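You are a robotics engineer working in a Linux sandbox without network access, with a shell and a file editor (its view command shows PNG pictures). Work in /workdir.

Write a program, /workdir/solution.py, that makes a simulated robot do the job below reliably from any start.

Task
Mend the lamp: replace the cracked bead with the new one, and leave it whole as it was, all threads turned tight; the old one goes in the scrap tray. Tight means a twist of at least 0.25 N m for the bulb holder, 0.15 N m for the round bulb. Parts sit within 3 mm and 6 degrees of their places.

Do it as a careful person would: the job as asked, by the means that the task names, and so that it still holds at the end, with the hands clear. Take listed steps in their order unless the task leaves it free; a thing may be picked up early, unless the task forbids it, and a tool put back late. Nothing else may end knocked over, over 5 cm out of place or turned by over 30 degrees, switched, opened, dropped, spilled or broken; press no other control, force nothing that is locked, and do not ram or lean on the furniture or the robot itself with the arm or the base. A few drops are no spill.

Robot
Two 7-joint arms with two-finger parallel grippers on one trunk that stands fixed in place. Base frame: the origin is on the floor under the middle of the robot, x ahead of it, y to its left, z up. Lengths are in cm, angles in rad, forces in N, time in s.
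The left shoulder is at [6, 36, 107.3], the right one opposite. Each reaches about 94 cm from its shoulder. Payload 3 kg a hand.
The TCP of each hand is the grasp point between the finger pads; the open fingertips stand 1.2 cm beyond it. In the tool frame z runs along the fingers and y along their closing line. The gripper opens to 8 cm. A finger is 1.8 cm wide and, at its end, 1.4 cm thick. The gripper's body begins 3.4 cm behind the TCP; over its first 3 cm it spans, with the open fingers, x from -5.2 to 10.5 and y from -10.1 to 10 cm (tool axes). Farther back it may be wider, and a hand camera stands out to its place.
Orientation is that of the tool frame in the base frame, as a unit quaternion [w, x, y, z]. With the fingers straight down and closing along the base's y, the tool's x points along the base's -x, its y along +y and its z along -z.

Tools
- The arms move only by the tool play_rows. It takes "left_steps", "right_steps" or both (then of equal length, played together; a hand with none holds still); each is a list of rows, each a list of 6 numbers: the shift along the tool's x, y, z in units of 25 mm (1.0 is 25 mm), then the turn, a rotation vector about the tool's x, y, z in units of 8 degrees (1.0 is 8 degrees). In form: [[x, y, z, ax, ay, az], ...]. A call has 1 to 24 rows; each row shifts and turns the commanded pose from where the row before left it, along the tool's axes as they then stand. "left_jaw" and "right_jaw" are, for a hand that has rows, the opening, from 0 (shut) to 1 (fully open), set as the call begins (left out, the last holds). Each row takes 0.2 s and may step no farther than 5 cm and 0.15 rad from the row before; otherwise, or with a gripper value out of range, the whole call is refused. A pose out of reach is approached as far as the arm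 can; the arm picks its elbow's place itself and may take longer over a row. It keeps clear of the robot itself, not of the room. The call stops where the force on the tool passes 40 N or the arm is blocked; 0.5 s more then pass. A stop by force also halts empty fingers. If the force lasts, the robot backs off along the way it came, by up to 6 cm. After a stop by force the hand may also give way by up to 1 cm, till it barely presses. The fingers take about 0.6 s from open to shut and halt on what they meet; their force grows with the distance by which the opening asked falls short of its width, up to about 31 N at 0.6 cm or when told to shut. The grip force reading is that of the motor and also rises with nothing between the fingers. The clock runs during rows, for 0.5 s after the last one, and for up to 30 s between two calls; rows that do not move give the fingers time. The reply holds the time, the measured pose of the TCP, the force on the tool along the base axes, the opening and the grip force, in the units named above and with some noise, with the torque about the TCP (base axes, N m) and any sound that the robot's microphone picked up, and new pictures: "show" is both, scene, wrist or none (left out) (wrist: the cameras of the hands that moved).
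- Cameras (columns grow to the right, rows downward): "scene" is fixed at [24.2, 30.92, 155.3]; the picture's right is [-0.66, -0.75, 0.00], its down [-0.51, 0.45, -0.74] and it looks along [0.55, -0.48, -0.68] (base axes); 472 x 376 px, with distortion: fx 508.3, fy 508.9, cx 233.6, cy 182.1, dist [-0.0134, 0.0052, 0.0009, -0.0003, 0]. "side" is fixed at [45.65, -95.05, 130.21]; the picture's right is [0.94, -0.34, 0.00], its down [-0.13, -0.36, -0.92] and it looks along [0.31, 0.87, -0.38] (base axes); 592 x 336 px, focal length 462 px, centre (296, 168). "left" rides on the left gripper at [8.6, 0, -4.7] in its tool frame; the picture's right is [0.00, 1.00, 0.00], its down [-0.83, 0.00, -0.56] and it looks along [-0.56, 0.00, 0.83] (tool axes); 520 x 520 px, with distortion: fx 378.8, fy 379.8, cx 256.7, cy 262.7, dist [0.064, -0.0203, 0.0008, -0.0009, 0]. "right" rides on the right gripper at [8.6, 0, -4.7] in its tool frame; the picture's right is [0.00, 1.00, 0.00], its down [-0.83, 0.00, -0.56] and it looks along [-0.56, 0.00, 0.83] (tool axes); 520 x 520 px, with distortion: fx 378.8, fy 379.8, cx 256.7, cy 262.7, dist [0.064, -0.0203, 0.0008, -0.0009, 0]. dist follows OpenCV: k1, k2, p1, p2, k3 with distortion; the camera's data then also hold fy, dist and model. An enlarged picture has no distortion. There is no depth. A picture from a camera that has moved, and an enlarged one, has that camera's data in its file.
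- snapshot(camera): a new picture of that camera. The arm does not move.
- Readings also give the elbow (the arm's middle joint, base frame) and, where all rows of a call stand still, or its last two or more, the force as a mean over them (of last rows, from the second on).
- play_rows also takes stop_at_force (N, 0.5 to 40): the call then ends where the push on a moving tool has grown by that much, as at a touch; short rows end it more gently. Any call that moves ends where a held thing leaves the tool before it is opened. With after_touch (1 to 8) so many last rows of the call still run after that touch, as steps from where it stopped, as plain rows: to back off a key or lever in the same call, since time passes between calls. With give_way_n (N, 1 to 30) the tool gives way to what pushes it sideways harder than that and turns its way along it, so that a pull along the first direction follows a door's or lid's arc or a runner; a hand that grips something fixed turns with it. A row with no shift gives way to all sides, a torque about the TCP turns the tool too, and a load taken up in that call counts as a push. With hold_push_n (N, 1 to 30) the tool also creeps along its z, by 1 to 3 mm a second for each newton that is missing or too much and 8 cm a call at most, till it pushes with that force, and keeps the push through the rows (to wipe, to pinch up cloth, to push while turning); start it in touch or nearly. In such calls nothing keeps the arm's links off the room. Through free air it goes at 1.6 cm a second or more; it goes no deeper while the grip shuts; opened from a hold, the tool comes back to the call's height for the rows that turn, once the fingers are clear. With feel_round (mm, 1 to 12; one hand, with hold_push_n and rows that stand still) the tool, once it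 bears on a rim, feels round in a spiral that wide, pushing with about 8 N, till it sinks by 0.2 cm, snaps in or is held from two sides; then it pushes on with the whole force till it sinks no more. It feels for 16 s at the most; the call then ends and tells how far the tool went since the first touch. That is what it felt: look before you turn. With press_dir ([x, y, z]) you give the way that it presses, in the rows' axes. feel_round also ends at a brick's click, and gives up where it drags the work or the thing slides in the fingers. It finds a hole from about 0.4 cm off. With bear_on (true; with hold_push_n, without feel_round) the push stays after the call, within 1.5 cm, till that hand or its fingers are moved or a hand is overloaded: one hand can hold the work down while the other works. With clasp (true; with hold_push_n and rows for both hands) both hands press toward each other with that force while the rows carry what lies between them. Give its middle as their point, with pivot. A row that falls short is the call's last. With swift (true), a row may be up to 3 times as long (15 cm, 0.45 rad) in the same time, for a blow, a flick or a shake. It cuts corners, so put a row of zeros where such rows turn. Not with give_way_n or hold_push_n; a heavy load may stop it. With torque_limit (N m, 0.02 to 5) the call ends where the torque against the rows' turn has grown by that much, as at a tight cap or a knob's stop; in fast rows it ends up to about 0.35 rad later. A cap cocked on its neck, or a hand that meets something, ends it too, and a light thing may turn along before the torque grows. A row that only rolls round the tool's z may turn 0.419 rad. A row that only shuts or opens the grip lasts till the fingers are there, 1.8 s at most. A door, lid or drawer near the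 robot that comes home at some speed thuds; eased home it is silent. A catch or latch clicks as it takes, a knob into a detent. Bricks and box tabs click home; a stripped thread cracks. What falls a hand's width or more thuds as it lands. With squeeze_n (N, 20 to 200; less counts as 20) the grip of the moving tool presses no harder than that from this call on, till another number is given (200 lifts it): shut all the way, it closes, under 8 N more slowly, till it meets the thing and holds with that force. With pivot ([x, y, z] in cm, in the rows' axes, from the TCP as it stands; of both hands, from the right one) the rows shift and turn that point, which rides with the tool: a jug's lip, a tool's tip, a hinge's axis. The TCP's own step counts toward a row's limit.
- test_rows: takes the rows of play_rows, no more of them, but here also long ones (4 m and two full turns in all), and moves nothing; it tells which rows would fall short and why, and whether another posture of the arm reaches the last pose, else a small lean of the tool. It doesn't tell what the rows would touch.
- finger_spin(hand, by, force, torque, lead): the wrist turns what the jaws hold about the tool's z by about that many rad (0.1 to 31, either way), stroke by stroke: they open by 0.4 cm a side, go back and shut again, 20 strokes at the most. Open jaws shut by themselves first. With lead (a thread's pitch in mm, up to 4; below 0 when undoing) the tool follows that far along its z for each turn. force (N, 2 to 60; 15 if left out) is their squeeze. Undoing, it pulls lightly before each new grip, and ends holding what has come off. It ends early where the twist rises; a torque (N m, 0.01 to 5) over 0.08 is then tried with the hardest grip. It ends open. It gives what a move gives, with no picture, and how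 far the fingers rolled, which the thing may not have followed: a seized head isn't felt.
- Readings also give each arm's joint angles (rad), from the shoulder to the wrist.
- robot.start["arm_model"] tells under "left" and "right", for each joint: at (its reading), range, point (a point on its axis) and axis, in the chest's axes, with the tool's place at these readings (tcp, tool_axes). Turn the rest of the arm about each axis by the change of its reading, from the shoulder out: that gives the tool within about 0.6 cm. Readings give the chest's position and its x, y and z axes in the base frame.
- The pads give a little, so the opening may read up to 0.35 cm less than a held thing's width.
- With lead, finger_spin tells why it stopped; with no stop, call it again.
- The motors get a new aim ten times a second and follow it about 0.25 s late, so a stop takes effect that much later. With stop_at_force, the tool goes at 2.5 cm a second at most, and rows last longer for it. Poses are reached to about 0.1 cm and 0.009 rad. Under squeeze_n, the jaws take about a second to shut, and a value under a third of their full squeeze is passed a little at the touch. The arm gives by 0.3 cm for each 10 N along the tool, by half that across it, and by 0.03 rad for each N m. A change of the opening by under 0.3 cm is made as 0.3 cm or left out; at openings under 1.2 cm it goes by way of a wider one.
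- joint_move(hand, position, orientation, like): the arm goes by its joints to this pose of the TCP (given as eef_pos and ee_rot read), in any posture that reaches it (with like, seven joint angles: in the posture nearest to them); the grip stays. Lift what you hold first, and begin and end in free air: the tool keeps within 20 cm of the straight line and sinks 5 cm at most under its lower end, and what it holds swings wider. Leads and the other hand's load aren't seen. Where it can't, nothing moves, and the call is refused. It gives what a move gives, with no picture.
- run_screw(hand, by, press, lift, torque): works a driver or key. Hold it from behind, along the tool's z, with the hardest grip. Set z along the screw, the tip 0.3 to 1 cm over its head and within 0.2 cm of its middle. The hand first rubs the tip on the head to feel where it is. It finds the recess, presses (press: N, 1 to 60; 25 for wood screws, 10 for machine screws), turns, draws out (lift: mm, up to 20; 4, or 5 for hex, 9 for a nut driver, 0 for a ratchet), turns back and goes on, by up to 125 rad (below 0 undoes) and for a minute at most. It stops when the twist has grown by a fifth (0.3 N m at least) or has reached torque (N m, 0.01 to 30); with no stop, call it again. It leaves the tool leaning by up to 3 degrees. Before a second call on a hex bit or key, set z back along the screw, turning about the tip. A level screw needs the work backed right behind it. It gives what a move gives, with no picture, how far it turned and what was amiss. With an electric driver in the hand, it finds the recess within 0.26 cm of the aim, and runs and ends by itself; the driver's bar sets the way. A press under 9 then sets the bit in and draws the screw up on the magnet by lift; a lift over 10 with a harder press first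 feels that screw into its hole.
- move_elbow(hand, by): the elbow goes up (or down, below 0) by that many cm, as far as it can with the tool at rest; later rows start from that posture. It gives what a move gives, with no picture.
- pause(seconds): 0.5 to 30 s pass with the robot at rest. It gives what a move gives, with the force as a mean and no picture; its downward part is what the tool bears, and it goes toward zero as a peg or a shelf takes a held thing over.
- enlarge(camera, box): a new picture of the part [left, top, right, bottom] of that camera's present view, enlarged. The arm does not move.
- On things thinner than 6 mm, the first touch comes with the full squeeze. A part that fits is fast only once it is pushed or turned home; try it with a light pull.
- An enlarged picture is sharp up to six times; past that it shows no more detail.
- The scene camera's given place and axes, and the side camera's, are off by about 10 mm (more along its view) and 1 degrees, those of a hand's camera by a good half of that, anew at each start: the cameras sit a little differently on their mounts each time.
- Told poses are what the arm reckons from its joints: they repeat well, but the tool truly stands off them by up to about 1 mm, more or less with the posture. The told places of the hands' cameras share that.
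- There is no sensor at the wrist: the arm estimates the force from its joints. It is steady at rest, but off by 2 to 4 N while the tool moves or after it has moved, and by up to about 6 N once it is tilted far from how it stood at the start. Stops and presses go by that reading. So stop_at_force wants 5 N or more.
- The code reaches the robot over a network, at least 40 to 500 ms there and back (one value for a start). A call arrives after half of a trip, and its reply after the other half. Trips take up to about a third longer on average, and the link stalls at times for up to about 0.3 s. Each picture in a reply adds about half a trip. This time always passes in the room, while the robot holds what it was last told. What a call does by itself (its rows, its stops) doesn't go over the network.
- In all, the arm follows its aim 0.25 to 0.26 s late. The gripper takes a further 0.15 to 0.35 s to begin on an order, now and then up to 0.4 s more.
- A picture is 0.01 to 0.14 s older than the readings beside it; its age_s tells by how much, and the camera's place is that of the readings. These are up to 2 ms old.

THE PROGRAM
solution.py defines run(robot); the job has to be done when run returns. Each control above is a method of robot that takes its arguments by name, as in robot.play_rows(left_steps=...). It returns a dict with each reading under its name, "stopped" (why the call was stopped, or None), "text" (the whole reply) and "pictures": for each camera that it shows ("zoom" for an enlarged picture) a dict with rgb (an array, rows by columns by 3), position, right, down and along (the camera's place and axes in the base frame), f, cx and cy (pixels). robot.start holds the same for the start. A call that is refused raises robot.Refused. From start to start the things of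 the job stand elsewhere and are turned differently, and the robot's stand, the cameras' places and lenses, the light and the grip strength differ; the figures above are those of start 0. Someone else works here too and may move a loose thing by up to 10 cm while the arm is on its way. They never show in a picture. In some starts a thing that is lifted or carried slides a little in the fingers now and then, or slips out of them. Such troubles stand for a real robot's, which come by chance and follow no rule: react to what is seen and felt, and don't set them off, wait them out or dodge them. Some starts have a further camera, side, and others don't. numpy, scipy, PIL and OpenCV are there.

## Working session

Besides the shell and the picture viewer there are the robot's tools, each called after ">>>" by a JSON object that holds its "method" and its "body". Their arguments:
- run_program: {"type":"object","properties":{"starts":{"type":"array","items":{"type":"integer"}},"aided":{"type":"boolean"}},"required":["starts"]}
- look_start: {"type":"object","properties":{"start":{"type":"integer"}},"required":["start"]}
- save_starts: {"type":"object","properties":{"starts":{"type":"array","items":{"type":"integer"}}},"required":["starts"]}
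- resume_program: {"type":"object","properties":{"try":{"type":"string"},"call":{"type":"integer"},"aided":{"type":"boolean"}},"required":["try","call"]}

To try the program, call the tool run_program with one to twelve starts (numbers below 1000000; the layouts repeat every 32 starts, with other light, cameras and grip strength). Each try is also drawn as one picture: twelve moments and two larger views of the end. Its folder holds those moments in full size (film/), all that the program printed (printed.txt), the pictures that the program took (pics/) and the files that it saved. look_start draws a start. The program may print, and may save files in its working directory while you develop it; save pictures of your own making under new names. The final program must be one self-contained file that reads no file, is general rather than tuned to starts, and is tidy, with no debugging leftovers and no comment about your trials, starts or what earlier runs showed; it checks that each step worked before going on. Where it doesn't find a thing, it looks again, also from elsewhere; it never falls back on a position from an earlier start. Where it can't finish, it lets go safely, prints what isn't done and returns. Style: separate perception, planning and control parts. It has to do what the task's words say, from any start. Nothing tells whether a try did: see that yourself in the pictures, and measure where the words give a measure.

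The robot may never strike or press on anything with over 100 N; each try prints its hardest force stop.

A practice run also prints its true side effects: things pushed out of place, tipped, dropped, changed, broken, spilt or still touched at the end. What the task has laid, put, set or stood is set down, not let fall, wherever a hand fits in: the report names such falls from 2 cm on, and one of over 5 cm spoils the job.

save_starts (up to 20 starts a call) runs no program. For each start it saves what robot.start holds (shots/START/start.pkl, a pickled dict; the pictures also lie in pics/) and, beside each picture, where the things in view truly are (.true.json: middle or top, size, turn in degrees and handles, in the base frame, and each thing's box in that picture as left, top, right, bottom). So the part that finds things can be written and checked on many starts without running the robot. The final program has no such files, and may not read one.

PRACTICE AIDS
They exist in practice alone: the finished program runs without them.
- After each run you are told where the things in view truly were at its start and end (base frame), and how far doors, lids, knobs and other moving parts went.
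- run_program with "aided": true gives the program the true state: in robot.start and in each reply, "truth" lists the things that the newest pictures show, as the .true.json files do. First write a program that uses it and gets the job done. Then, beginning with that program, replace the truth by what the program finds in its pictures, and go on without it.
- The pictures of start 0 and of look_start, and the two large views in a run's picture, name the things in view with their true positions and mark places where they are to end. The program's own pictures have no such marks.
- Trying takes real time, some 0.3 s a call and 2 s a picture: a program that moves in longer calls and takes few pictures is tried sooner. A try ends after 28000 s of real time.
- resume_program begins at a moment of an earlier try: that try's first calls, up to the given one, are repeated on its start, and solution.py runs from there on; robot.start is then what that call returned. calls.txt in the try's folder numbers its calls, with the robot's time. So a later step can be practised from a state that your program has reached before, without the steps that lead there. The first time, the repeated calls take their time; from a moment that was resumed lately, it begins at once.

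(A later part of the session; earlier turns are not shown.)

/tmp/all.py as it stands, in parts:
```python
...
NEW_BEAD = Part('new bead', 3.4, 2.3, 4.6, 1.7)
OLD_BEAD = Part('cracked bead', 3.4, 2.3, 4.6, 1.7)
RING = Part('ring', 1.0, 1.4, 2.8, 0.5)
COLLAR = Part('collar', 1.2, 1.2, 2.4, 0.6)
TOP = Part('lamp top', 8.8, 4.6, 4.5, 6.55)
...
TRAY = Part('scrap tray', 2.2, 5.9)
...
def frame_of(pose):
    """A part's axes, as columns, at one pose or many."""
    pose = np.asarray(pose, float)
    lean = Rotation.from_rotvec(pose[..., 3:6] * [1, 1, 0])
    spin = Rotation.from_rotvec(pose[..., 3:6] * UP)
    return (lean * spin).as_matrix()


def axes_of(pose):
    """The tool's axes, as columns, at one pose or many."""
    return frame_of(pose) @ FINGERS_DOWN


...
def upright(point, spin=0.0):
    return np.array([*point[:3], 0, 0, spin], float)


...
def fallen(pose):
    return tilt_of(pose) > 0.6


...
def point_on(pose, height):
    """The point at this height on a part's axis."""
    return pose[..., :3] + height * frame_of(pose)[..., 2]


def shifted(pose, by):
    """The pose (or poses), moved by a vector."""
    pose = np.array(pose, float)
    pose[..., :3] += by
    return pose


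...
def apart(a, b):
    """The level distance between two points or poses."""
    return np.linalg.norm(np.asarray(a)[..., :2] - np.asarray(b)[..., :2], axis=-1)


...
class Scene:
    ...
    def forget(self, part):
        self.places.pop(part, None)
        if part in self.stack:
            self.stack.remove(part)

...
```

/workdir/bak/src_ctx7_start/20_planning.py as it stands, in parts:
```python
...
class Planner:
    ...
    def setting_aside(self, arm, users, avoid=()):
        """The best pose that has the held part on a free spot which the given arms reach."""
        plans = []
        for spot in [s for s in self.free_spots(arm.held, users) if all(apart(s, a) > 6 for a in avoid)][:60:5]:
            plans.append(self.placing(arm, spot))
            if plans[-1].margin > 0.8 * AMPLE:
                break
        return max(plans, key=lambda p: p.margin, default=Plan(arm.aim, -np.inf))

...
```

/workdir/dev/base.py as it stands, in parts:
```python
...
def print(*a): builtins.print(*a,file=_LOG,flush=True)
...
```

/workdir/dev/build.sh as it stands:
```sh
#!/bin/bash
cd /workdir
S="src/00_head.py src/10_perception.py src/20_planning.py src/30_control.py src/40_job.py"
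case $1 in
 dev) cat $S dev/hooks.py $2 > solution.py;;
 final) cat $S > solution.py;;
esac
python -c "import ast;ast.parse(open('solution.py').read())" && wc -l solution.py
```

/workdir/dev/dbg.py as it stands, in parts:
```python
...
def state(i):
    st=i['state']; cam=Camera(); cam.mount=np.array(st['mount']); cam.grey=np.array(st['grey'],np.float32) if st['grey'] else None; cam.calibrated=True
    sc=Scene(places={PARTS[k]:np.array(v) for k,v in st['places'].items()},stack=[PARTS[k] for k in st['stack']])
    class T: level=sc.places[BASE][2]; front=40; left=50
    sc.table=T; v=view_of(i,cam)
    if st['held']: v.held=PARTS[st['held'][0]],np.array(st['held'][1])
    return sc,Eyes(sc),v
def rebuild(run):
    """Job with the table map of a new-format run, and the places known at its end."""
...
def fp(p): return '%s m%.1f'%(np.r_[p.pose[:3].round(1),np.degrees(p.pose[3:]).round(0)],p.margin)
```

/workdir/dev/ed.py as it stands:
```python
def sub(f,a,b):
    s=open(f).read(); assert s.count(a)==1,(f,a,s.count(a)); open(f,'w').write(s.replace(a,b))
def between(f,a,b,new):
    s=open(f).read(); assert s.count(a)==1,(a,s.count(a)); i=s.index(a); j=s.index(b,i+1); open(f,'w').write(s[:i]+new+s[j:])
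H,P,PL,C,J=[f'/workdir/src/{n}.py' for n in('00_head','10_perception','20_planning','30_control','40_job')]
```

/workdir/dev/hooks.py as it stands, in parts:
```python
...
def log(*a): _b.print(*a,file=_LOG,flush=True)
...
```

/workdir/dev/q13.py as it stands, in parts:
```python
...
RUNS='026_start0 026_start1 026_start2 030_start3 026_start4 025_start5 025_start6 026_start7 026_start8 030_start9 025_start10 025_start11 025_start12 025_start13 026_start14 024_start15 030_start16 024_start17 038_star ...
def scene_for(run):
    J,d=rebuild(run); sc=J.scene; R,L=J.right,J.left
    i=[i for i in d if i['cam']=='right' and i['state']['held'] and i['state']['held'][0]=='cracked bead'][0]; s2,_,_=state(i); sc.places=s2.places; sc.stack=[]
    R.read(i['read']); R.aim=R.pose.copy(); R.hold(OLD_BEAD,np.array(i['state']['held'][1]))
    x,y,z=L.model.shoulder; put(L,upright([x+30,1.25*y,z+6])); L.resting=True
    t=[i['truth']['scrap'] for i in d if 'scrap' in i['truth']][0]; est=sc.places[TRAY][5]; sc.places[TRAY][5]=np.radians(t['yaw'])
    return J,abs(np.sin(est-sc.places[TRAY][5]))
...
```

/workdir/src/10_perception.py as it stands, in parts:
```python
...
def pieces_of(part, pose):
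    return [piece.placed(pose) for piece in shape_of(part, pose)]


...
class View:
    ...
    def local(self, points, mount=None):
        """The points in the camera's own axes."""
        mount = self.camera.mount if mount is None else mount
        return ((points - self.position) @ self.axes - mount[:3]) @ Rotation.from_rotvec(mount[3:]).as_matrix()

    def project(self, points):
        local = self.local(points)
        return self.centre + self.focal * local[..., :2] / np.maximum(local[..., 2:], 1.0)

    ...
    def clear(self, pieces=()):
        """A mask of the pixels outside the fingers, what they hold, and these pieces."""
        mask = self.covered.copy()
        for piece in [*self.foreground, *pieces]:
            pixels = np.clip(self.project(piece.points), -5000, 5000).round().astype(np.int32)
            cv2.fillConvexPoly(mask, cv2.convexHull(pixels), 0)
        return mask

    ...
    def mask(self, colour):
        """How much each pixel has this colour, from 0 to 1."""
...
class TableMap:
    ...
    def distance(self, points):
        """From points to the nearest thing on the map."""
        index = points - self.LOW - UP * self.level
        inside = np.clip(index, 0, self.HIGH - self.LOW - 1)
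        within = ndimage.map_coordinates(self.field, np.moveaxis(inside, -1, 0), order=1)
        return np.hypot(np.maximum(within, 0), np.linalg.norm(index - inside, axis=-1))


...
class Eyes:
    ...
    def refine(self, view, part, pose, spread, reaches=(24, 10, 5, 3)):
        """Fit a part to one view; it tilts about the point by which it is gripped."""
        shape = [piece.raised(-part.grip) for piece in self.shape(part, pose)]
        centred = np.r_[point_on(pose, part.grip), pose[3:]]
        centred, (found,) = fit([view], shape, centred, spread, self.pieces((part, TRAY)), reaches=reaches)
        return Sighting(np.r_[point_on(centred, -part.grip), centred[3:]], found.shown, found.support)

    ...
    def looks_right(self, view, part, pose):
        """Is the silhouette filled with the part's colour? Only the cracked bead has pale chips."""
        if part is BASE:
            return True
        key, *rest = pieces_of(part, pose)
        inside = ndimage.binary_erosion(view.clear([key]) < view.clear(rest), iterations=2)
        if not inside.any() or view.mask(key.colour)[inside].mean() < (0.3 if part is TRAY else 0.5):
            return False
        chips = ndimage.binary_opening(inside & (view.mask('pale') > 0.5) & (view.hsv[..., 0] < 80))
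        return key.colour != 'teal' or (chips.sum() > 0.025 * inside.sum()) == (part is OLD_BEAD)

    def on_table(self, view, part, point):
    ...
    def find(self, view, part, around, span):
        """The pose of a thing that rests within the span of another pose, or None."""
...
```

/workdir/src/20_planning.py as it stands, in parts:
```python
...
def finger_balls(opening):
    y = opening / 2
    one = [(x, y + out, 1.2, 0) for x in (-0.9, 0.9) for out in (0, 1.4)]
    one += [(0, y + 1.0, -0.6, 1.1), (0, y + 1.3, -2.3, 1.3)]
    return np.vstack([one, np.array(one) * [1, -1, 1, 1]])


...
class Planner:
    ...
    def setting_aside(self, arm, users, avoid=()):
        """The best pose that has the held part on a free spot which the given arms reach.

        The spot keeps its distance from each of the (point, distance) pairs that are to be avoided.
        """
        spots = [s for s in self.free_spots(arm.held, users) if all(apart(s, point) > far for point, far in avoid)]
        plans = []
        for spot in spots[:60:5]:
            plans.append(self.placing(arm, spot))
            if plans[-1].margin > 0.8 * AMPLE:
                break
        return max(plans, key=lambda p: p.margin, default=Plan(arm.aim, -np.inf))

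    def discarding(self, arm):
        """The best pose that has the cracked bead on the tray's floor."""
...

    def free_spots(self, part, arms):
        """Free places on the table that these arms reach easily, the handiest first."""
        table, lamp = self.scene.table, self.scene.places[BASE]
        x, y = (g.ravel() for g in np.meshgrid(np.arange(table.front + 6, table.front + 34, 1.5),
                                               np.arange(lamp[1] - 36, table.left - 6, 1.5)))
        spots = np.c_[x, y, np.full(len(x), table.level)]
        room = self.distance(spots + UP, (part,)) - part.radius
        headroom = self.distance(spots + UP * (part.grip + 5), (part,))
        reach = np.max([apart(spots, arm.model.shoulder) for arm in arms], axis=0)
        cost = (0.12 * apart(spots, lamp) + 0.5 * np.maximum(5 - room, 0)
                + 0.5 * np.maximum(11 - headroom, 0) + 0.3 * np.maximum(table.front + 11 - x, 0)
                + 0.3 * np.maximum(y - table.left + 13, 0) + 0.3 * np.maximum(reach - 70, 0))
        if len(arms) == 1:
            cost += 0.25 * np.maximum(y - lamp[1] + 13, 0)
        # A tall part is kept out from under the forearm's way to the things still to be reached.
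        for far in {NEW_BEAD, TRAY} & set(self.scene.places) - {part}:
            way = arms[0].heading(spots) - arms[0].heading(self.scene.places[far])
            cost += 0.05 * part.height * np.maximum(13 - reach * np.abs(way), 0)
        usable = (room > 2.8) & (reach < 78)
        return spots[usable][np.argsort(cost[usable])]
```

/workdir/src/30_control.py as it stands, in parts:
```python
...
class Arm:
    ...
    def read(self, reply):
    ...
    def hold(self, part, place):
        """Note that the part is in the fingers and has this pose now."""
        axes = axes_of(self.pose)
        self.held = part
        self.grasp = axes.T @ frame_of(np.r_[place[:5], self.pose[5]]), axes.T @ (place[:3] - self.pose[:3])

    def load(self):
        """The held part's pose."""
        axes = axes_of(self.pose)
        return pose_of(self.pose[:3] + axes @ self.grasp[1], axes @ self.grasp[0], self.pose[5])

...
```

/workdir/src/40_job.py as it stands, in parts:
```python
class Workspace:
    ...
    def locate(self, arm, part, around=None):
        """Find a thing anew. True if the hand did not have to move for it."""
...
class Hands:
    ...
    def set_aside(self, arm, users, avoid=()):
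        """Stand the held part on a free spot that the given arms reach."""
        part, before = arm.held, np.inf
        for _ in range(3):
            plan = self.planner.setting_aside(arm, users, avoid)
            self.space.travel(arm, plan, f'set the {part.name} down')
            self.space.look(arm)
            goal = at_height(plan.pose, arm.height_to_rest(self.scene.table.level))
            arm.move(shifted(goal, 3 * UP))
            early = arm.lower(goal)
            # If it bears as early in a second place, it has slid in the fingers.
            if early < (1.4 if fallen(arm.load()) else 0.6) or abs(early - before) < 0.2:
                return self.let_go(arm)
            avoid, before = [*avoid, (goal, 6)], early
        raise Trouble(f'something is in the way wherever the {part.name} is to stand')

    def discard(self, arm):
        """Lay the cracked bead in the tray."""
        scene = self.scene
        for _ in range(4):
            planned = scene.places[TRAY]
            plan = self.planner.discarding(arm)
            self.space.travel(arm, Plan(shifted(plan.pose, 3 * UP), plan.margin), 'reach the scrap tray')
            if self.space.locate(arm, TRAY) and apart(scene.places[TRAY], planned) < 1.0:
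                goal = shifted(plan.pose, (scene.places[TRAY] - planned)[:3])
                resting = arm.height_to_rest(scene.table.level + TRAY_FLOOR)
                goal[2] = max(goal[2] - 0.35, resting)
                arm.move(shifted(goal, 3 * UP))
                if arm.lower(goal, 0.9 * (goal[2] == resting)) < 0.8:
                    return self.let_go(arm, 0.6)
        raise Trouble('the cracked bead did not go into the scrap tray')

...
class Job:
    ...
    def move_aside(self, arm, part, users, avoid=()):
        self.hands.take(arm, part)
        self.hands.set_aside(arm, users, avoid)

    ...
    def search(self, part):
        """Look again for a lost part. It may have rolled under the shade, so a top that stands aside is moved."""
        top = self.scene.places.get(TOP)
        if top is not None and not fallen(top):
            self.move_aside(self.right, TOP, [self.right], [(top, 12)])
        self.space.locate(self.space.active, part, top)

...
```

```bash
cd /workdir; grep -n -A42 "^> discard" runs/038_start18/log.txt | cut -c1-210 | head -64; python - <<'E'
import json
for l in open('/workdir/runs/038_start18/index.jsonl'):
    d=json.loads(l)
    if 'scrap' in d['truth']: print(d['truth']['scrap']); break
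E
```

```text
284:> discard right
285-< discarding right = Plan([ 87.75 -12.58  76.76  -0.25  -0.5    3.02] m1.2)  cpu 1.1
286-      [179] 356.9 r n21  [ 75.5  -17.83  92.9 ] F [-0.1  1.  -1. ] M -0.06 w 4.51 q4 1.27 q7 -0.31
287-      [180] 361.5 r n19  [ 80.49 -14.61  92.84] F [-2.2  0.5 -1. ] M -0.09 w 4.51 q4 1.28 q7 -1.27
288-      [181] 367.1 r n23  [ 85.37 -11.41  83.8 ] F [-0.9  1.7 -2.1] M -0.14 w 4.51 q4 1.09 q7 -2.10
289-> locate right scrap tray
290-      [182] 368.1 r n1 show=wrist [ 85.37 -11.42  83.8 ] F [-0.7  1.7 -2.1] M -0.14 w 4.51 q4 1.09 q7 -2.10
291-< in_hand view cracked bead [ 85.2  -11.85  81.74  -0.13   0.26   2.95] = [ 85.35 -11.67  81.77  -0.13   0.26   2.95] shift [0.15 0.18 0.03] ERR [ 0.09  0.15 -0.11] tilt 16/17 
292-< spot view scrap tray [ 88.01 -12.79  73.93   0.     0.     0.93] = True [ 88.55 -13.08  73.88   0.    -0.     2.51] ERR [ 0.05  0.12 -0.12] tilt 0/None 
293-< locate = True  
294-      [183] 370.0 r n2  [ 88.31 -12.91  79.46] F [-1.3  2.  -0.4] M -0.07 w 4.51 q4 0.78 q7 -2.22
295-      [184] 372.2 r n7 stop_at_force=12.00 [ 88.28 -12.93  77.55] F [-0.9  1.4  0.3] M -0.09 w 4.51 q4 0.72 q7 -2.22
296-      [185] 376.6 r n20 stop_at_force=12.00 [ 88.36 -12.88  76.69] F [-1.4  1.1  1. ] M -0.11 w 4.51 q4 0.67 q7 -2.24 stopped in row 18 (right hand): the force on the tool changed by as much as was asked; t
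297-> let_go right 0.60
298-      [186] 378.5 r n1 right_jaw=0.65 [ 88.3  -12.91  76.66] F [-1.7  1.5  0.7] M -0.11 w 5.18 q4 0.67 q7 -2.24
299-   MOVED scrap [ 88.6 -13.1  74.4] -> [ 86.2 -12.   78.5]
300-      [187] 379.7 r n2  [ 85.89 -11.81  80.82] F [-1.2  1.3 -2.8] M -0.04 w 5.18 q4 1.02 q7 -2.11
301-> locate right cracked bead [ 88.34 -13.13  74.66  -0.13   0.26   3.02]
302-      [188] 380.7 r n1 show=wrist [ 85.91 -11.77  80.86] F [-1.5  1.3 -2.6] M -0.04 w 5.18 q4 1.02 q7 -2.11
303-< spot view cracked bead [ 88.34 -13.13  74.66  -0.13   0.26   3.02] = False [ 88.34 -13.13  74.66  -0.13   0.26   3.02] ERR [ 2.78 -0.91 -4.01] tilt 16/0 
304-> look_at right [ 88.34 -13.13  75.94] ()
305-< vantage right [ 88.34 -13.13  75.94] () = Plan([ 80.44 -15.32  96.14   0.     0.     0.27] m2.5)  
306-   MOVED scrap [ 86.2 -11.9  78.6] -> [92.9 -0.6 74.4]
307-      [189] 386.7 r n24 right_jaw=1.00 [ 83.24 -13.43  97.09] F [-0.8  0.9 -1.1] M -0.09 w 7.99 q4 1.10 q7 -1.11
308-      [190] 392.0 r n21 right_jaw=1.00 [ 80.47 -15.3   96.14] F [-0.8  1.3  0.4] M -0.04 w 7.99 q4 1.02 q7 0.05
309-      [191] 393.0 r n1 show=wrist [ 80.47 -15.27  96.14] F [-0.7  1.3  0.7] M -0.04 w 7.99 q4 1.02 q7 0.05
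310-< look_at = view  
311-< spot view cracked bead [ 88.34 -13.13  74.66  -0.13   0.26   3.02] = False [ 88.34 -13.13  74.66  -0.13   0.26   3.02] ERR [2.28 5.29 0.59] tilt 16/180 
312-> look_at right [ 88.34 -13.13  75.94] ([ 80.47 -15.27  96.14  -0.     0.     0.27])
313-< vantage right [ 88.34 -13.13  75.94] ([ 80.47 -15.27  96.14  -0.     0.     0.27]) = Plan([ 84.02 -27.09  92.12   0.33  -0.1    1.27] m2.5)  
314-      [192] 397.8 r n18 right_jaw=1.00 [ 83.96 -27.08  92.24] F [-1.2  2.  -0.1] M -0.03 w 7.99 q4 1.19 q7 -1.21
315-      [193] 398.9 r n1 show=wrist [ 83.98 -27.06  92.16] F [-1.1  1.8 -0.2] M -0.03 w 7.99 q4 1.19 q7 -1.21
316-< look_at = view  
317-< spot view cracked bead [ 88.34 -13.13  74.66  -0.13   0.26   3.02] = False [ 88.34 -13.13  74.66  -0.13   0.26   3.02] ERR [2.28 5.29 0.59] tilt 16/180 
318-> look_at right [ 88.34 -13.13  75.94] ([ 80.47 -15.27  96.14  -0.     0.     0.27], [ 83.98 -27.06  92.16   0.33  -0.1    1.27])
319-< vantage right [ 88.34 -13.13  75.94] ([ 80.47 -15.27  96.14  -0.     0.     0.27], [ 83.98 -27.06  92.16   0.33  -0.1    1.27]) = Plan([ 76.35  -9.03 102.78   0.     0.    -0.33] m2.4)  
320-      [194] 404.6 r n23 right_jaw=1.00 [ 76.38  -8.93 107.75] F [-0.2  1.   0.3] M 0.01 w 7.99 q4 0.94 q7 0.73
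321-      [195] 405.9 r n2 right_jaw=1.00 [ 76.3   -8.9  102.84] F [-0.1  1.7  0.4] M -0.1 w 7.99 q4 1.08 q7 0.73
322-      [196] 406.9 r n1 show=wrist [ 76.31  -8.9  102.79] F [-0.   1.5 -0. ] M -0.11 w 7.99 q4 1.08 q7 0.73
323-< look_at = view  
324-< spot view cracked bead [ 88.34 -13.13  74.66  -0.13   0.26   3.02] = False [ 88.34 -13.13  74.66  -0.13   0.26   3.02] ERR [2.28 5.29 0.59] tilt 16/180 
325-> look_at right [67.5  -8.5  73.94]
326-< vantage right [67.5  -8.5  73.94] () = Plan([ 60.01 -11.84  94.14   0.     0.     0.42] m2.5)  
{'name': 'scrap', 'top': [88.5, -13.2, 74.4], 'size': [8.9, 7.9], 'yaw': 144.0}
```

```bash
cd /workdir; ls runs/038_start18/pics | grep -E "^(18[0-9])" ; cat > dev/q14.py <<'E'
from q13 import *
J,off=scene_for('038_start18'); sc=J.scene
sc.places[TRAY]=np.array([88.55,-13.15,74.0,0,0,np.radians(144)])
pose=np.array([88.3,-12.91,76.66,-0.25,-0.5,3.02])
F=finger_balls(5.2); P=pose[:3]+F[:,:3]@axes_of(pose).T
T=sc.places[TRAY]
L=(P-T[:3])@frame_of(T)
print(np.c_[F,L,J.planner.distance(P,(OLD_BEAD,))-F[:,3]].round(2))
print(J.planner.discarding(J.right))
E
cd dev; python q14.py
```

```text
184_right.json
184_right.png
187_right.json
187_right.png
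[[-0.9   2.6   1.2   0.   -0.76  2.56  1.66  1.39]
 [-0.9   4.    1.2   0.   -1.36  3.79  1.9   0.16]
 [ 0.9   2.6   1.2   0.   -2.07  1.73  2.55  2.25]
 [ 0.9   4.    1.2   0.   -2.68  2.96  2.8   1.16]
 [ 0.    3.6  -0.6   1.1  -0.91  3.18  3.81  0.68]
 [ 0.    3.9  -2.3   1.3  -0.15  3.6   5.3   1.82]
 [-0.9  -2.6   1.2   0.    1.51 -2.03  0.73  1.92]
 [-0.9  -4.    1.2   0.    2.11 -3.27  0.48  0.68]
 [ 0.9  -2.6   1.2   0.    0.19 -2.86  1.63  1.09]
 [ 0.9  -4.    1.2   0.    0.8  -4.1   1.38  0.  ]
 [ 0.   -3.6  -0.6   1.1   2.22 -3.17  2.53 -0.26]
 [ 0.   -3.9  -2.3   1.3   3.24 -3.29  3.92  0.54]]
Plan(pose=array([ 87.12, -13.3 ,  76.78,  -0.26,  -0.5 ,   3.01]), margin=np.float64(1.4770534944306233))
```

```bash
cd /workdir; cat > dev/q15.py <<'E'
from q13 import *
import re
for run in RUNS+['027_start%d'%k for k in range(1001,1012)]:
    try: txt=open(f'/workdir/runs/{run}/log.txt').read()
    except Exception as e: continue
    d=load(run); t=[i['truth']['scrap'] for i in d if 'scrap' in i['truth']][0]
    out=[]
    for m in re.finditer(r'< spot view scrap tray \[[^\]]*\] = True \[([^\]]*)\] ERR \[([^\]]*)\]',txt):
        p=np.array(m.group(1).split(),float); e=np.array(m.group(2).split(),float)
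        out.append('%4d(%.1f)'%((np.degrees(p[5])-t['yaw']+90)%180-90,np.hypot(*e[:2])))
    print(run[9:].rjust(4),*out,end=' |')
E
cd dev; python q15.py
```

```text
   0    0(0.4)    0(0.2) |   1    0(0.0)    0(0.2) |   2    1(0.1)    0(0.2) |   3   -1(0.3)    0(0.1) |   4    0(0.2)    0(0.3) |   5    0(0.2)    0(0.2) |   6    0(0.3)    0(0.1) |   7    1(0.6)    0(0.2) |   8    0(0.3)    0(0.2) |   9    0(0.1)    0(0.1) |  10    7(0.6)    1(0.1)    1(0.0) |  11    0(0.1)    0(0.1) |  12   -2(0.0)    0(0.2) |  13    0(0.1)    0(0.1) |  14   -2(0.3)    0(0.2) |  15    0(0.2)    0(0.1) |  16    0(0.2)    0(0.1) |  17    0(0.1)    0(0.2)    0(0.1) |  18   89(0.6)    0(0.1) |  19    0(0.2)    0(0.2) |  20    0(0.2)    0(0.2) |  21    0(0.2)    0(0.1) |  22    0(0.1)    0(0.2) |  23    0(0.2)    0(0.1) |  24    0(0.6)    0(0.0) |  25   89(1.8) |  26    0(0.2)    0(0.3) |  27    0(0.1)    0(0.1) |  28    1(0.1)    0(0.1) |  29    0(0.1)   -8(0.5)   -8(0.1) |  30    0(0.3)    0(0.1) |  31    1(0.4)    0(0.2) |1001    0(0.1)    0(0.1) |1002    0(0.2)    0(0.1) |1003   -1(0.2)    0(0.0) |1004    0(0.1)    0(0.2) |1005    0(0.1)    0(0.1) |1006    0(0.2)    0(0.2) |1007    2(0.2)    0(0.2) |1009   -1(0.2)   -4(0.2) |1010    0(0.3)    0(0.2) |1011    0(0.4)    0(0.2) |
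```

```bash
cd /workdir; cp -r src bak/src_ctx9_start; grep -n "spot view scrap" runs/026_start25/log.txt | cut -c1-200; python - <<'E'
import sys; sys.path.insert(0,'dev')
from ed import *
sub(PL,"""    one = [(x, y + out, 1.2, 0) for x in (-0.9, 0.9) for out in (0, 1.4)]
    one += [(0, y + 1.0, -0.6, 1.1), (0, y + 1.3, -2.3, 1.3)]
""","""    one = [(x, y + out, 1.2, 0) for x in (-0.9, 0.9) for out in np.linspace(0, 1.4, 5)]
    one += [(-0.9, y + 1.7, 0.2, 0), (0.9, y + 1.7, 0.2, 0), (0, y + 1.0, -0.6, 1.1), (0, y + 1.3, -2.3, 1.3)]
""")
sub(J,"""            if self.space.locate(arm, TRAY) and apart(scene.places[TRAY], planned) < 1.0:
                goal = shifted(plan.pose, (scene.places[TRAY] - planned)[:3])
""","""            stayed = self.space.locate(arm, TRAY)
            error = scene.places[TRAY] - planned
            if stayed and np.linalg.norm(error[:2]) < 1.0 and abs(np.sin(error[5])) < 0.1:
                goal = shifted(plan.pose, error[:3])
""")
E
dev/build.sh dev; cd dev; time python q13.py > /tmp/tray_after.txt; paste /tmp/tray_before.txt /tmp/tray_after.txt | column -t -s$'\t'
```

```text
32:< spot view scrap tray [62.74  4.26 74.    0.    0.    0.  ] = False None  
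34:< spot view scrap tray [62.74  4.26 74.    0.    0.    0.  ] = False None  
36:< spot view scrap tray [62.72  4.26 74.    0.    0.    0.  ] = False None  
38:< spot view scrap tray [62.71  4.29 74.02  0.    0.    0.  ] = True [87.9  -1.08 74.    0.    0.    0.18] ERR [ 1.6   0.82 -0.  ] tilt 0/None 
1854 solution.py
real	1m21.974s
user	1m11.006s
sys	0m9.532s
bash: column: command not found
```

```bash
cd /workdir; paste /tmp/tray_before.txt /tmp/tray_after.txt | awk -F'\t' '{printf "%-62s | %s\n",$1,$2}'; grep -n -A8 "^> discard" runs/026_start25/log.txt | cut -c1-200 | head -30; ls runs | grep start25
```

```text
 0   r m 1.8 z2.8 tilt29 line41                                |  0   r m 1.6 z2.8 tilt29 line41
 1   r m-0.7 z3.9 tilt45 line40 l m 2.1 z2.9 tilt15 line32     |  1   r m-0.7 z3.9 tilt45 line40 l m 1.7 z2.9 tilt14 line36
 2   r m 1.7 z2.9 tilt12 line36                                |  2   r m 1.7 z2.9 tilt12 line36
 3   r m 1.3 z2.8 tilt29 line 6                                |  3   r m 1.1 z2.8 tilt45 line31
 4   r m 2.4 z2.8 tilt 0 line41                                |  4   r m 2.4 z2.8 tilt 0 line41
 5   r m 2.1 z2.9 tilt32 line29                                |  5   r m 1.8 z2.9 tilt32 line29
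 6   r m 1.4 z2.8 tilt32 line27                                |  6   r m 1.3 z2.7 tilt45 line25
 7   r m 1.5 z4.0 tilt45 line41                                |  7   r m 1.5 z4.0 tilt45 line41
 8   r m 1.0 z2.7 tilt45 line19 l m 0.7 z2.8 tilt44 line 3     |  8   r m 1.0 z2.7 tilt45 line19 l m 1.0 z3.4 tilt45 line11
 9   r m 2.4 z2.9 tilt15 line39                                |  9   r m 2.3 z2.9 tilt15 line39
10   r m 0.9 z3.3 tilt45 line 4 l m 0.7 z2.8 tilt32 line20     | 10   r m 0.9 z3.3 tilt45 line 4 l m 0.7 z2.8 tilt32 line20
11   r m 2.3 z2.9 tilt 0 line34                                | 11   r m 2.3 z2.9 tilt 0 line34
12   r m 1.7 z2.8 tilt32 line33                                | 12   r m 1.7 z2.8 tilt32 line33
13   r m 1.9 z2.9 tilt12 line36                                | 13   r m 1.9 z2.9 tilt12 line36
14   r m 2.0 z2.8 tilt12 line37                                | 14   r m 2.0 z2.8 tilt12 line37
15   r m 2.5 z2.9 tilt 0 line38                                | 15   r m 2.5 z2.9 tilt 0 line38
16   r m-14.4 z3.9 tilt54 line43 l m 2.0 z4.0 tilt32 line56    | 16   r m-14.4 z3.9 tilt54 line43 l m 2.0 z4.0 tilt32 line56
17   r m 1.6 z2.8 tilt29 line30                                | 17   r m 1.6 z2.9 tilt14 line34
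18 X r m 1.5 z2.8 tilt32 line63                                | 18 X r m 2.5 z4.0 tilt32 line63
19   r m 1.7 z2.8 tilt19 line40                                | 19   r m 1.7 z2.8 tilt19 line40
20   r m 0.9 z2.8 tilt32 line54 l m 1.2 z2.9 tilt19 line36     | 20   r m 1.3 z3.4 tilt32 line54
21   r m 2.2 z3.3 tilt43 line55                                | 21   r m 0.8 z2.8 tilt32 line38 l m-11.6 z3.4 tilt44 line69
22   r m 0.1 z3.9 tilt44 line66 l m 0.9 z4.0 tilt45 line85     | 22   r m 0.1 z3.9 tilt44 line66 l m 0.8 z4.0 tilt44 line48
23   r m 1.8 z2.9 tilt19 line41                                | 23   r m 1.8 z2.9 tilt19 line41
24   r m 2.2 z2.9 tilt 0 line35                                | 24   r m 2.2 z2.9 tilt 0 line35
25 X r m 1.3 z3.2 tilt54 line18                                | 25 X r m 1.3 z3.2 tilt54 line18
26   r m 0.3 z3.8 tilt54 line32 l m 1.8 z2.9 tilt15 line29     | 26   r m 0.3 z3.8 tilt54 line32 l m 1.9 z2.9 tilt12 line38
27   r m 0.8 z2.7 tilt45 line46 l m 0.7 z2.8 tilt29 line28     | 27   r m 0.8 z2.7 tilt45 line46 l m 0.7 z2.8 tilt29 line28
28   r m 2.5 z2.8 tilt 0 line38                                | 28   r m 2.5 z2.8 tilt 0 line38
29   r m 2.3 z2.9 tilt 0 line32                                | 29   r m 2.3 z2.9 tilt 0 line32
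30   r m 1.4 z2.8 tilt19 line30                                | 30   r m 1.4 z2.8 tilt19 line30
31   r m-192.1 z2.8 tilt45 line 7 l m 1.2 z2.8 tilt32 line29   | 31   r m-192.1 z2.8 tilt45 line 7 l m 1.2 z2.8 tilt32 line29
307:> discard right
308-< discarding right = Plan([86.41 -1.69 77.39  0.28 -0.74  3.72] m1.3)  cpu 1.1
309-DROPPED cracked bead discard [65.19, 3.3, 92.88] ['heard: thud']
310-   MOVED lamp leaflet [103.6  -2.7  87.3] -> [104.   -2.8  87.3]
311-      [190] 383.8 r n18 right_jaw=0.00 [69.86  1.72 92.93] F [-0.7  0.6 -0.3] M 0.11 w 0.0 q4 1.33 q7 -0.41
312-! discard Trouble the cracked bead slipped out of the fingers
313-! scrap Trouble the cracked bead slipped out of the fingers
314-> recover
315-      [191] 385.5 r n1 right_jaw=0.77 [69.86  1.72 92.93] F [-0.7  0.6 -0.2] M 0.1 w 6.21 q4 1.33 q7 -0.41
023_start25
026_start25
```

```bash
cd /workdir; cat > dev/q16.py <<'E'
from q13 import *
import sys
def measure(v,part,pose):
    key,*rest=pieces_of(part,pose)
    inside=ndimage.binary_erosion(v.clear([key])<v.clear(rest),iterations=2)
    if inside.sum()<30 or v.mask('teal')[inside].mean()<.5: return None
    value=v.hsv[...,2]; around=cv2.morphologyEx(value,cv2.MORPH_CLOSE,np.ones((7,7)))
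    core=ndimage.binary_erosion(inside,iterations=2)
    return [100*(core&(value<.7*around)).sum()/inside.sum(),inside.sum()]
out=[]
for run in RUNS[int(sys.argv[1])::2]:
    d=load(run); first=[i for i in d if i['state']['grey'] and 'scrap tray' in i['state']['places']][0]
    for i in d:
        t=i['truth'].get('new bead')
        if not t or i['cam'] not in('left','right') or not i['state']['grey']: continue
        if not ('new bead' in i['label'] or i['label'].startswith('survey')): continue
        if i['state']['held']: continue
        if i['label'].startswith('survey'): i=dict(i,state=first['state'])
        sc,E,v=state(i); pose=upright(np.array(t['centre'])-[0,0,1.7])
        px=v.project(pose[:3])
        if v.local(pose[:3])[2]<5 or px.min()<10 or px.max()>510: continue
        s=E.refine(v,NEW_BEAD,pose,[.3,.3,.04,0,0,0])
        if s.shown<.2 or s.support<.35: continue
        m=measure(v,NEW_BEAD,s.pose)
        if m:
            out.append(m)
            if m[0]>.4: print(run,i['n'],i['label'][:50],np.round(m,1),flush=True)
out=np.array(out); print(len(out),np.percentile(out[:,0],[50,90,99,100]))
E
cd dev; (python q16.py 0 > /tmp/a0 2>&1 &) ; python q16.py 1 > /tmp/a1 2>&1; sleep 10; tail -n 15 /tmp/a0 /tmp/a1
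```

```text
==> /tmp/a0 <==
025_start6 240 mount new bead / put_on_rod / let_go / locate new  [    0.4 11157. ]
026_start8 15 survey [   0.5 1080. ]
026_start8 204 mount new bead / put_on_rod / let_go / locate new  [    0.7 11161. ]
025_start12 226 recover / locate new bead / look_at [  2.8 181. ]
025_start12 403 locate new bead / look_at [  3.5 143. ]
026_start14 218 mount new bead / put_on_rod / let_go / locate new  [    0.8 11645. ]
030_start20 5 survey [  0.5 432. ]
023_start26 221 mount new bead / put_on_rod / let_go / locate new  [    0.5 13422. ]
130 [0.   0.23 2.19 3.5 ]

==> /tmp/a1 <==
030_start3 216 mount new bead / put_on_rod / let_go / locate new  [   0.5 9901. ]
030_start9 204 mount new bead / put_on_rod / let_go / locate new  [    0.4 11127. ]
024_start19 209 mount new bead / put_on_rod / let_go / locate new  [    0.5 15303. ]
024_start21 15 survey [  0.7 948. ]
024_start21 204 mount new bead / put_on_rod / let_go / locate new  [    0.5 10308. ]
024_start23 15 survey [   2.8 1072. ]
024_start23 202 mount new bead / put_on_rod / let_go / locate new  [    0.5 10087. ]
024_start27 5 survey [  0.6 354. ]
025_start29 207 mount new bead / put_on_rod / let_go / locate new  [    0.6 11712. ]
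114 [0.   0.25 0.72 2.8 ]
```

```bash
cd /workdir; grep -n -E "setting_aside|^! " runs/038_start18/log.txt | cut -c1-220 | head -20
```

```text
178:< setting_aside right (right) () = Plan([ 71.03 -37.18  80.42   0.02  -0.02  -0.02] m2.5)  
214:< setting_aside right (right) () = Plan([ 69.61 -52.34  75.25   0.01   0.     0.35] m2.5)  
250:< setting_aside right (right) () = Plan([ 75.52 -47.75  75.23   0.     0.    -0.37] m2.0)  
401:! locate Trouble the cracked bead is nowhere to be seen
402:! let_go Trouble the cracked bead is nowhere to be seen
403:! discard Trouble the cracked bead is nowhere to be seen
404:! scrap Trouble the cracked bead is nowhere to be seen
525:! locate Trouble the cracked bead is nowhere to be seen
526:! recover Trouble the cracked bead is nowhere to be seen
547:< setting_aside right (right) (([ 71.15 -36.9   73.96   0.     0.     0.  ], 12)) = Plan([ 71.16 -37.01  81.96   0.     0.    -0.01] m-inf)  
548:! set_aside Trouble there is no room to set the lamp top down
549:! move_aside Trouble there is no room to set the lamp top down
554:< setting_aside right (right) () = Plan([ 71.03 -37.22  80.22   0.01  -0.01  -0.02] m2.5)  
587:< setting_aside right (right) (([ 71.1  -37.    73.96   0.     0.     0.  ], 12)) = Plan([ 71.1  -36.98  81.72   0.     0.    -0.02] m-inf)  
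588:! set_aside Trouble there is no room to set the lamp top down
589:! move_aside Trouble there is no room to set the lamp top down
594:< setting_aside right (right) () = Plan([ 70.88 -37.25  80.22   0.02  -0.02  -0.02] m2.5)  
629:< setting_aside right (right) (([ 70.99 -37.13  73.96   0.     0.     0.  ], 12)) = Plan([ 71.13 -37.06  81.73   0.     0.    -0.02] m-inf)  
630:! set_aside Trouble there is no room to set the lamp top down
631:! move_aside Trouble there is no room to set the lamp top down
```

View /workdir/runs/038_start18/film.png

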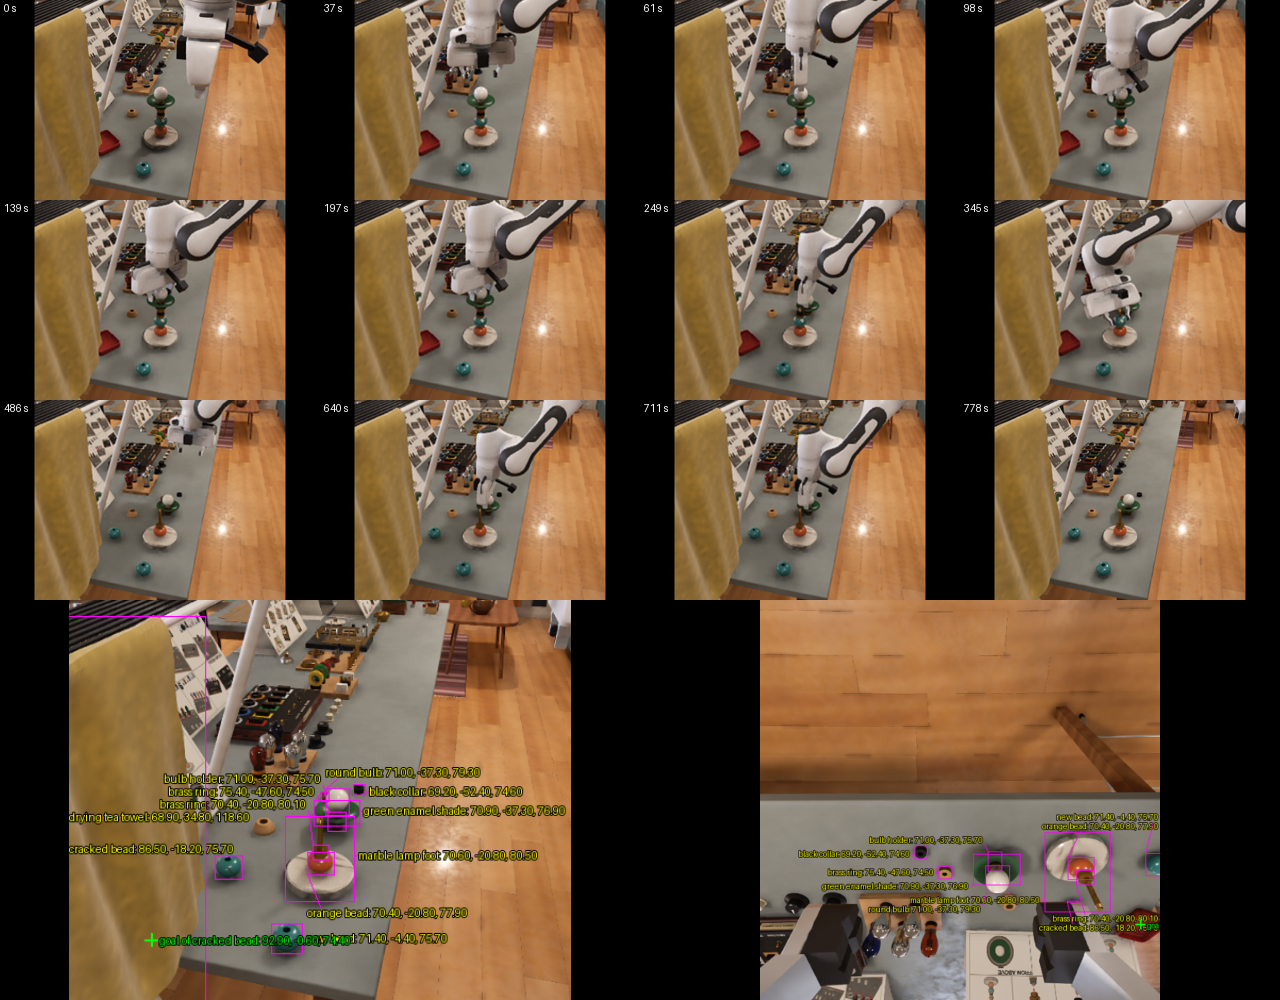

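```bash
cd /workdir; python - <<'E'
import sys; sys.path.insert(0,'dev')
from ed import *
sub(P,'''        """Is the silhouette filled with the part's colour? Only the cracked bead has pale chips."""
''','''        """Is the silhouette filled with the part's colour? Only the cracked bead has pale chips and dark lines."""
''')
sub(P,'''        chips = ndimage.binary_opening(inside & (view.mask('pale') > 0.5) & (view.hsv[..., 0] < 80))
        return key.colour != 'teal' or (chips.sum() > 0.025 * inside.sum()) == (part is OLD_BEAD)
''','''        if key.colour != 'teal':
            return True
        hue, _, value = cv2.split(view.hsv)
        chips = ndimage.binary_opening(inside & (view.mask('pale') > 0.5) & (hue < 80))
        if chips.sum() > 0.025 * inside.sum():
            return part is OLD_BEAD
        lines = ndimage.binary_erosion(inside, iterations=2) & (value < 0.7 * ndimage.grey_closing(value, 7))
        return part is NEW_BEAD or lines.sum() > 0.007 * inside.sum()
''')
sub(PL,'''        """The best pose that has the held part on a free spot which the given arms reach.

        The spot keeps its distance from each of the (point, distance) pairs that are to be avoided.
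        """
        spots = [s for s in self.free_spots(arm.held, users) if all(apart(s, point) > far for point, far in avoid)]
        plans = []
        for spot in spots[:60:5]:
''','''        """The best pose that has the held part on a free spot which the given arms reach."""
        plans = []
        for spot in self.free_spots(arm.held, users, avoid)[:60:5]:
''')
sub(PL,'''    def free_spots(self, part, arms):
        """Free places on the table that these arms reach easily, the handiest first."""
''','''    def free_spots(self, part, arms, avoid=()):
        """Free places on the table that these arms reach easily, the handiest first.

        As far as there is room, they keep their distance from the (point, distance) pairs that are to be avoided.
        """
''')
sub(PL,'''        usable = (room > 2.8) & (reach < 78)
''','''        usable = (room > 2.8) & (reach < 78)
        for point, distance in avoid:
            cost += 2 * np.maximum(distance - apart(spots, point), 0)
            usable &= apart(spots, point) > distance / 3
''')
sub(J,"avoid, before = [*avoid, (goal, 6)], early","avoid, before = [*avoid, (goal, 12)], early")
sub(J,'''        """Look again for a lost part. It may have rolled under the shade, so a top that stands aside is moved."""
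        top = self.scene.places.get(TOP)
        if top is not None and not fallen(top):
            self.move_aside(self.right, TOP, [self.right], [(top, 12)])
''','''        """Look again for a lost part. A small one may have rolled under the shade, so a top standing aside is moved."""
        top = self.scene.places.get(TOP)
        if part in (RING, COLLAR) and top is not None and not fallen(top):
            self.move_aside(self.right, TOP, [self.right], [(top, 15)])
''')
E
awk 'length>120{print FILENAME": "FNR}' src/*.py; dev/build.sh dev
cat > dev/q17.py <<'E'
from dbg import *
run='038_start18'; J,d=rebuild(run)
n=0; ok=0
for i in d:
    t=i['truth'].get('cracked bead')
    if not t or i['cam']!='right' or t['tilt']<150 or 'locate cracked' not in i['label']: continue
    sc,E,v=state(i); sc.table=J.scene.table; sc.forget(OLD_BEAD)
    px=v.project(np.array(t['centre']))
    if px.min()<10 or px.max()>510: continue
    r=E.find(v,OLD_BEAD,np.array([88.3,-13.1,74.6,0,0,0]),40); n+=1
    print(i['n'],None if r is None else (point_on(r,1.7)-t['centre']).round(1),end='; ',flush=True)
    if n>13: break
i=[i for i in d if i['state']['held'] and i['state']['held'][0]=='lamp top'][-1]
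sc,E,v=state(i); J.scene.places=sc.places; J.scene.stack=sc.stack; R=J.right; R.read(i['read']); R.aim=R.pose.copy(); R.hold(TOP,np.array(i['state']['held'][1]))
for far in (15,16): print(fp(J.planner.setting_aside(R,[R],[(np.array([71,-37,74]),far)])))
E
cd dev; python q17.py
```

```text
1862 solution.py
191 [-0.1  0.1 -0.1]; 193 [ 0.   0.1 -0.1]; 196 None; 198 None; 202 [-0.1  0.2 -0.1]; 205 [ 0.1  0.2 -0.1]; 208 None; 212 [-0.   0.  -0.1]; 215 [ 0.1  0.  -0.1]; 220 [-0.   0.1 -0.1]; 232 None; 239 None; 243 [-0.1  0.2 -0.1]; 246 [ 0.1  0.2 -0.1]; [ 63.4 -44.8  80.3   1.   -1.   -9. ] m2.5
[ 63.4 -44.8  80.3   1.   -1.   -9. ] m2.5
```

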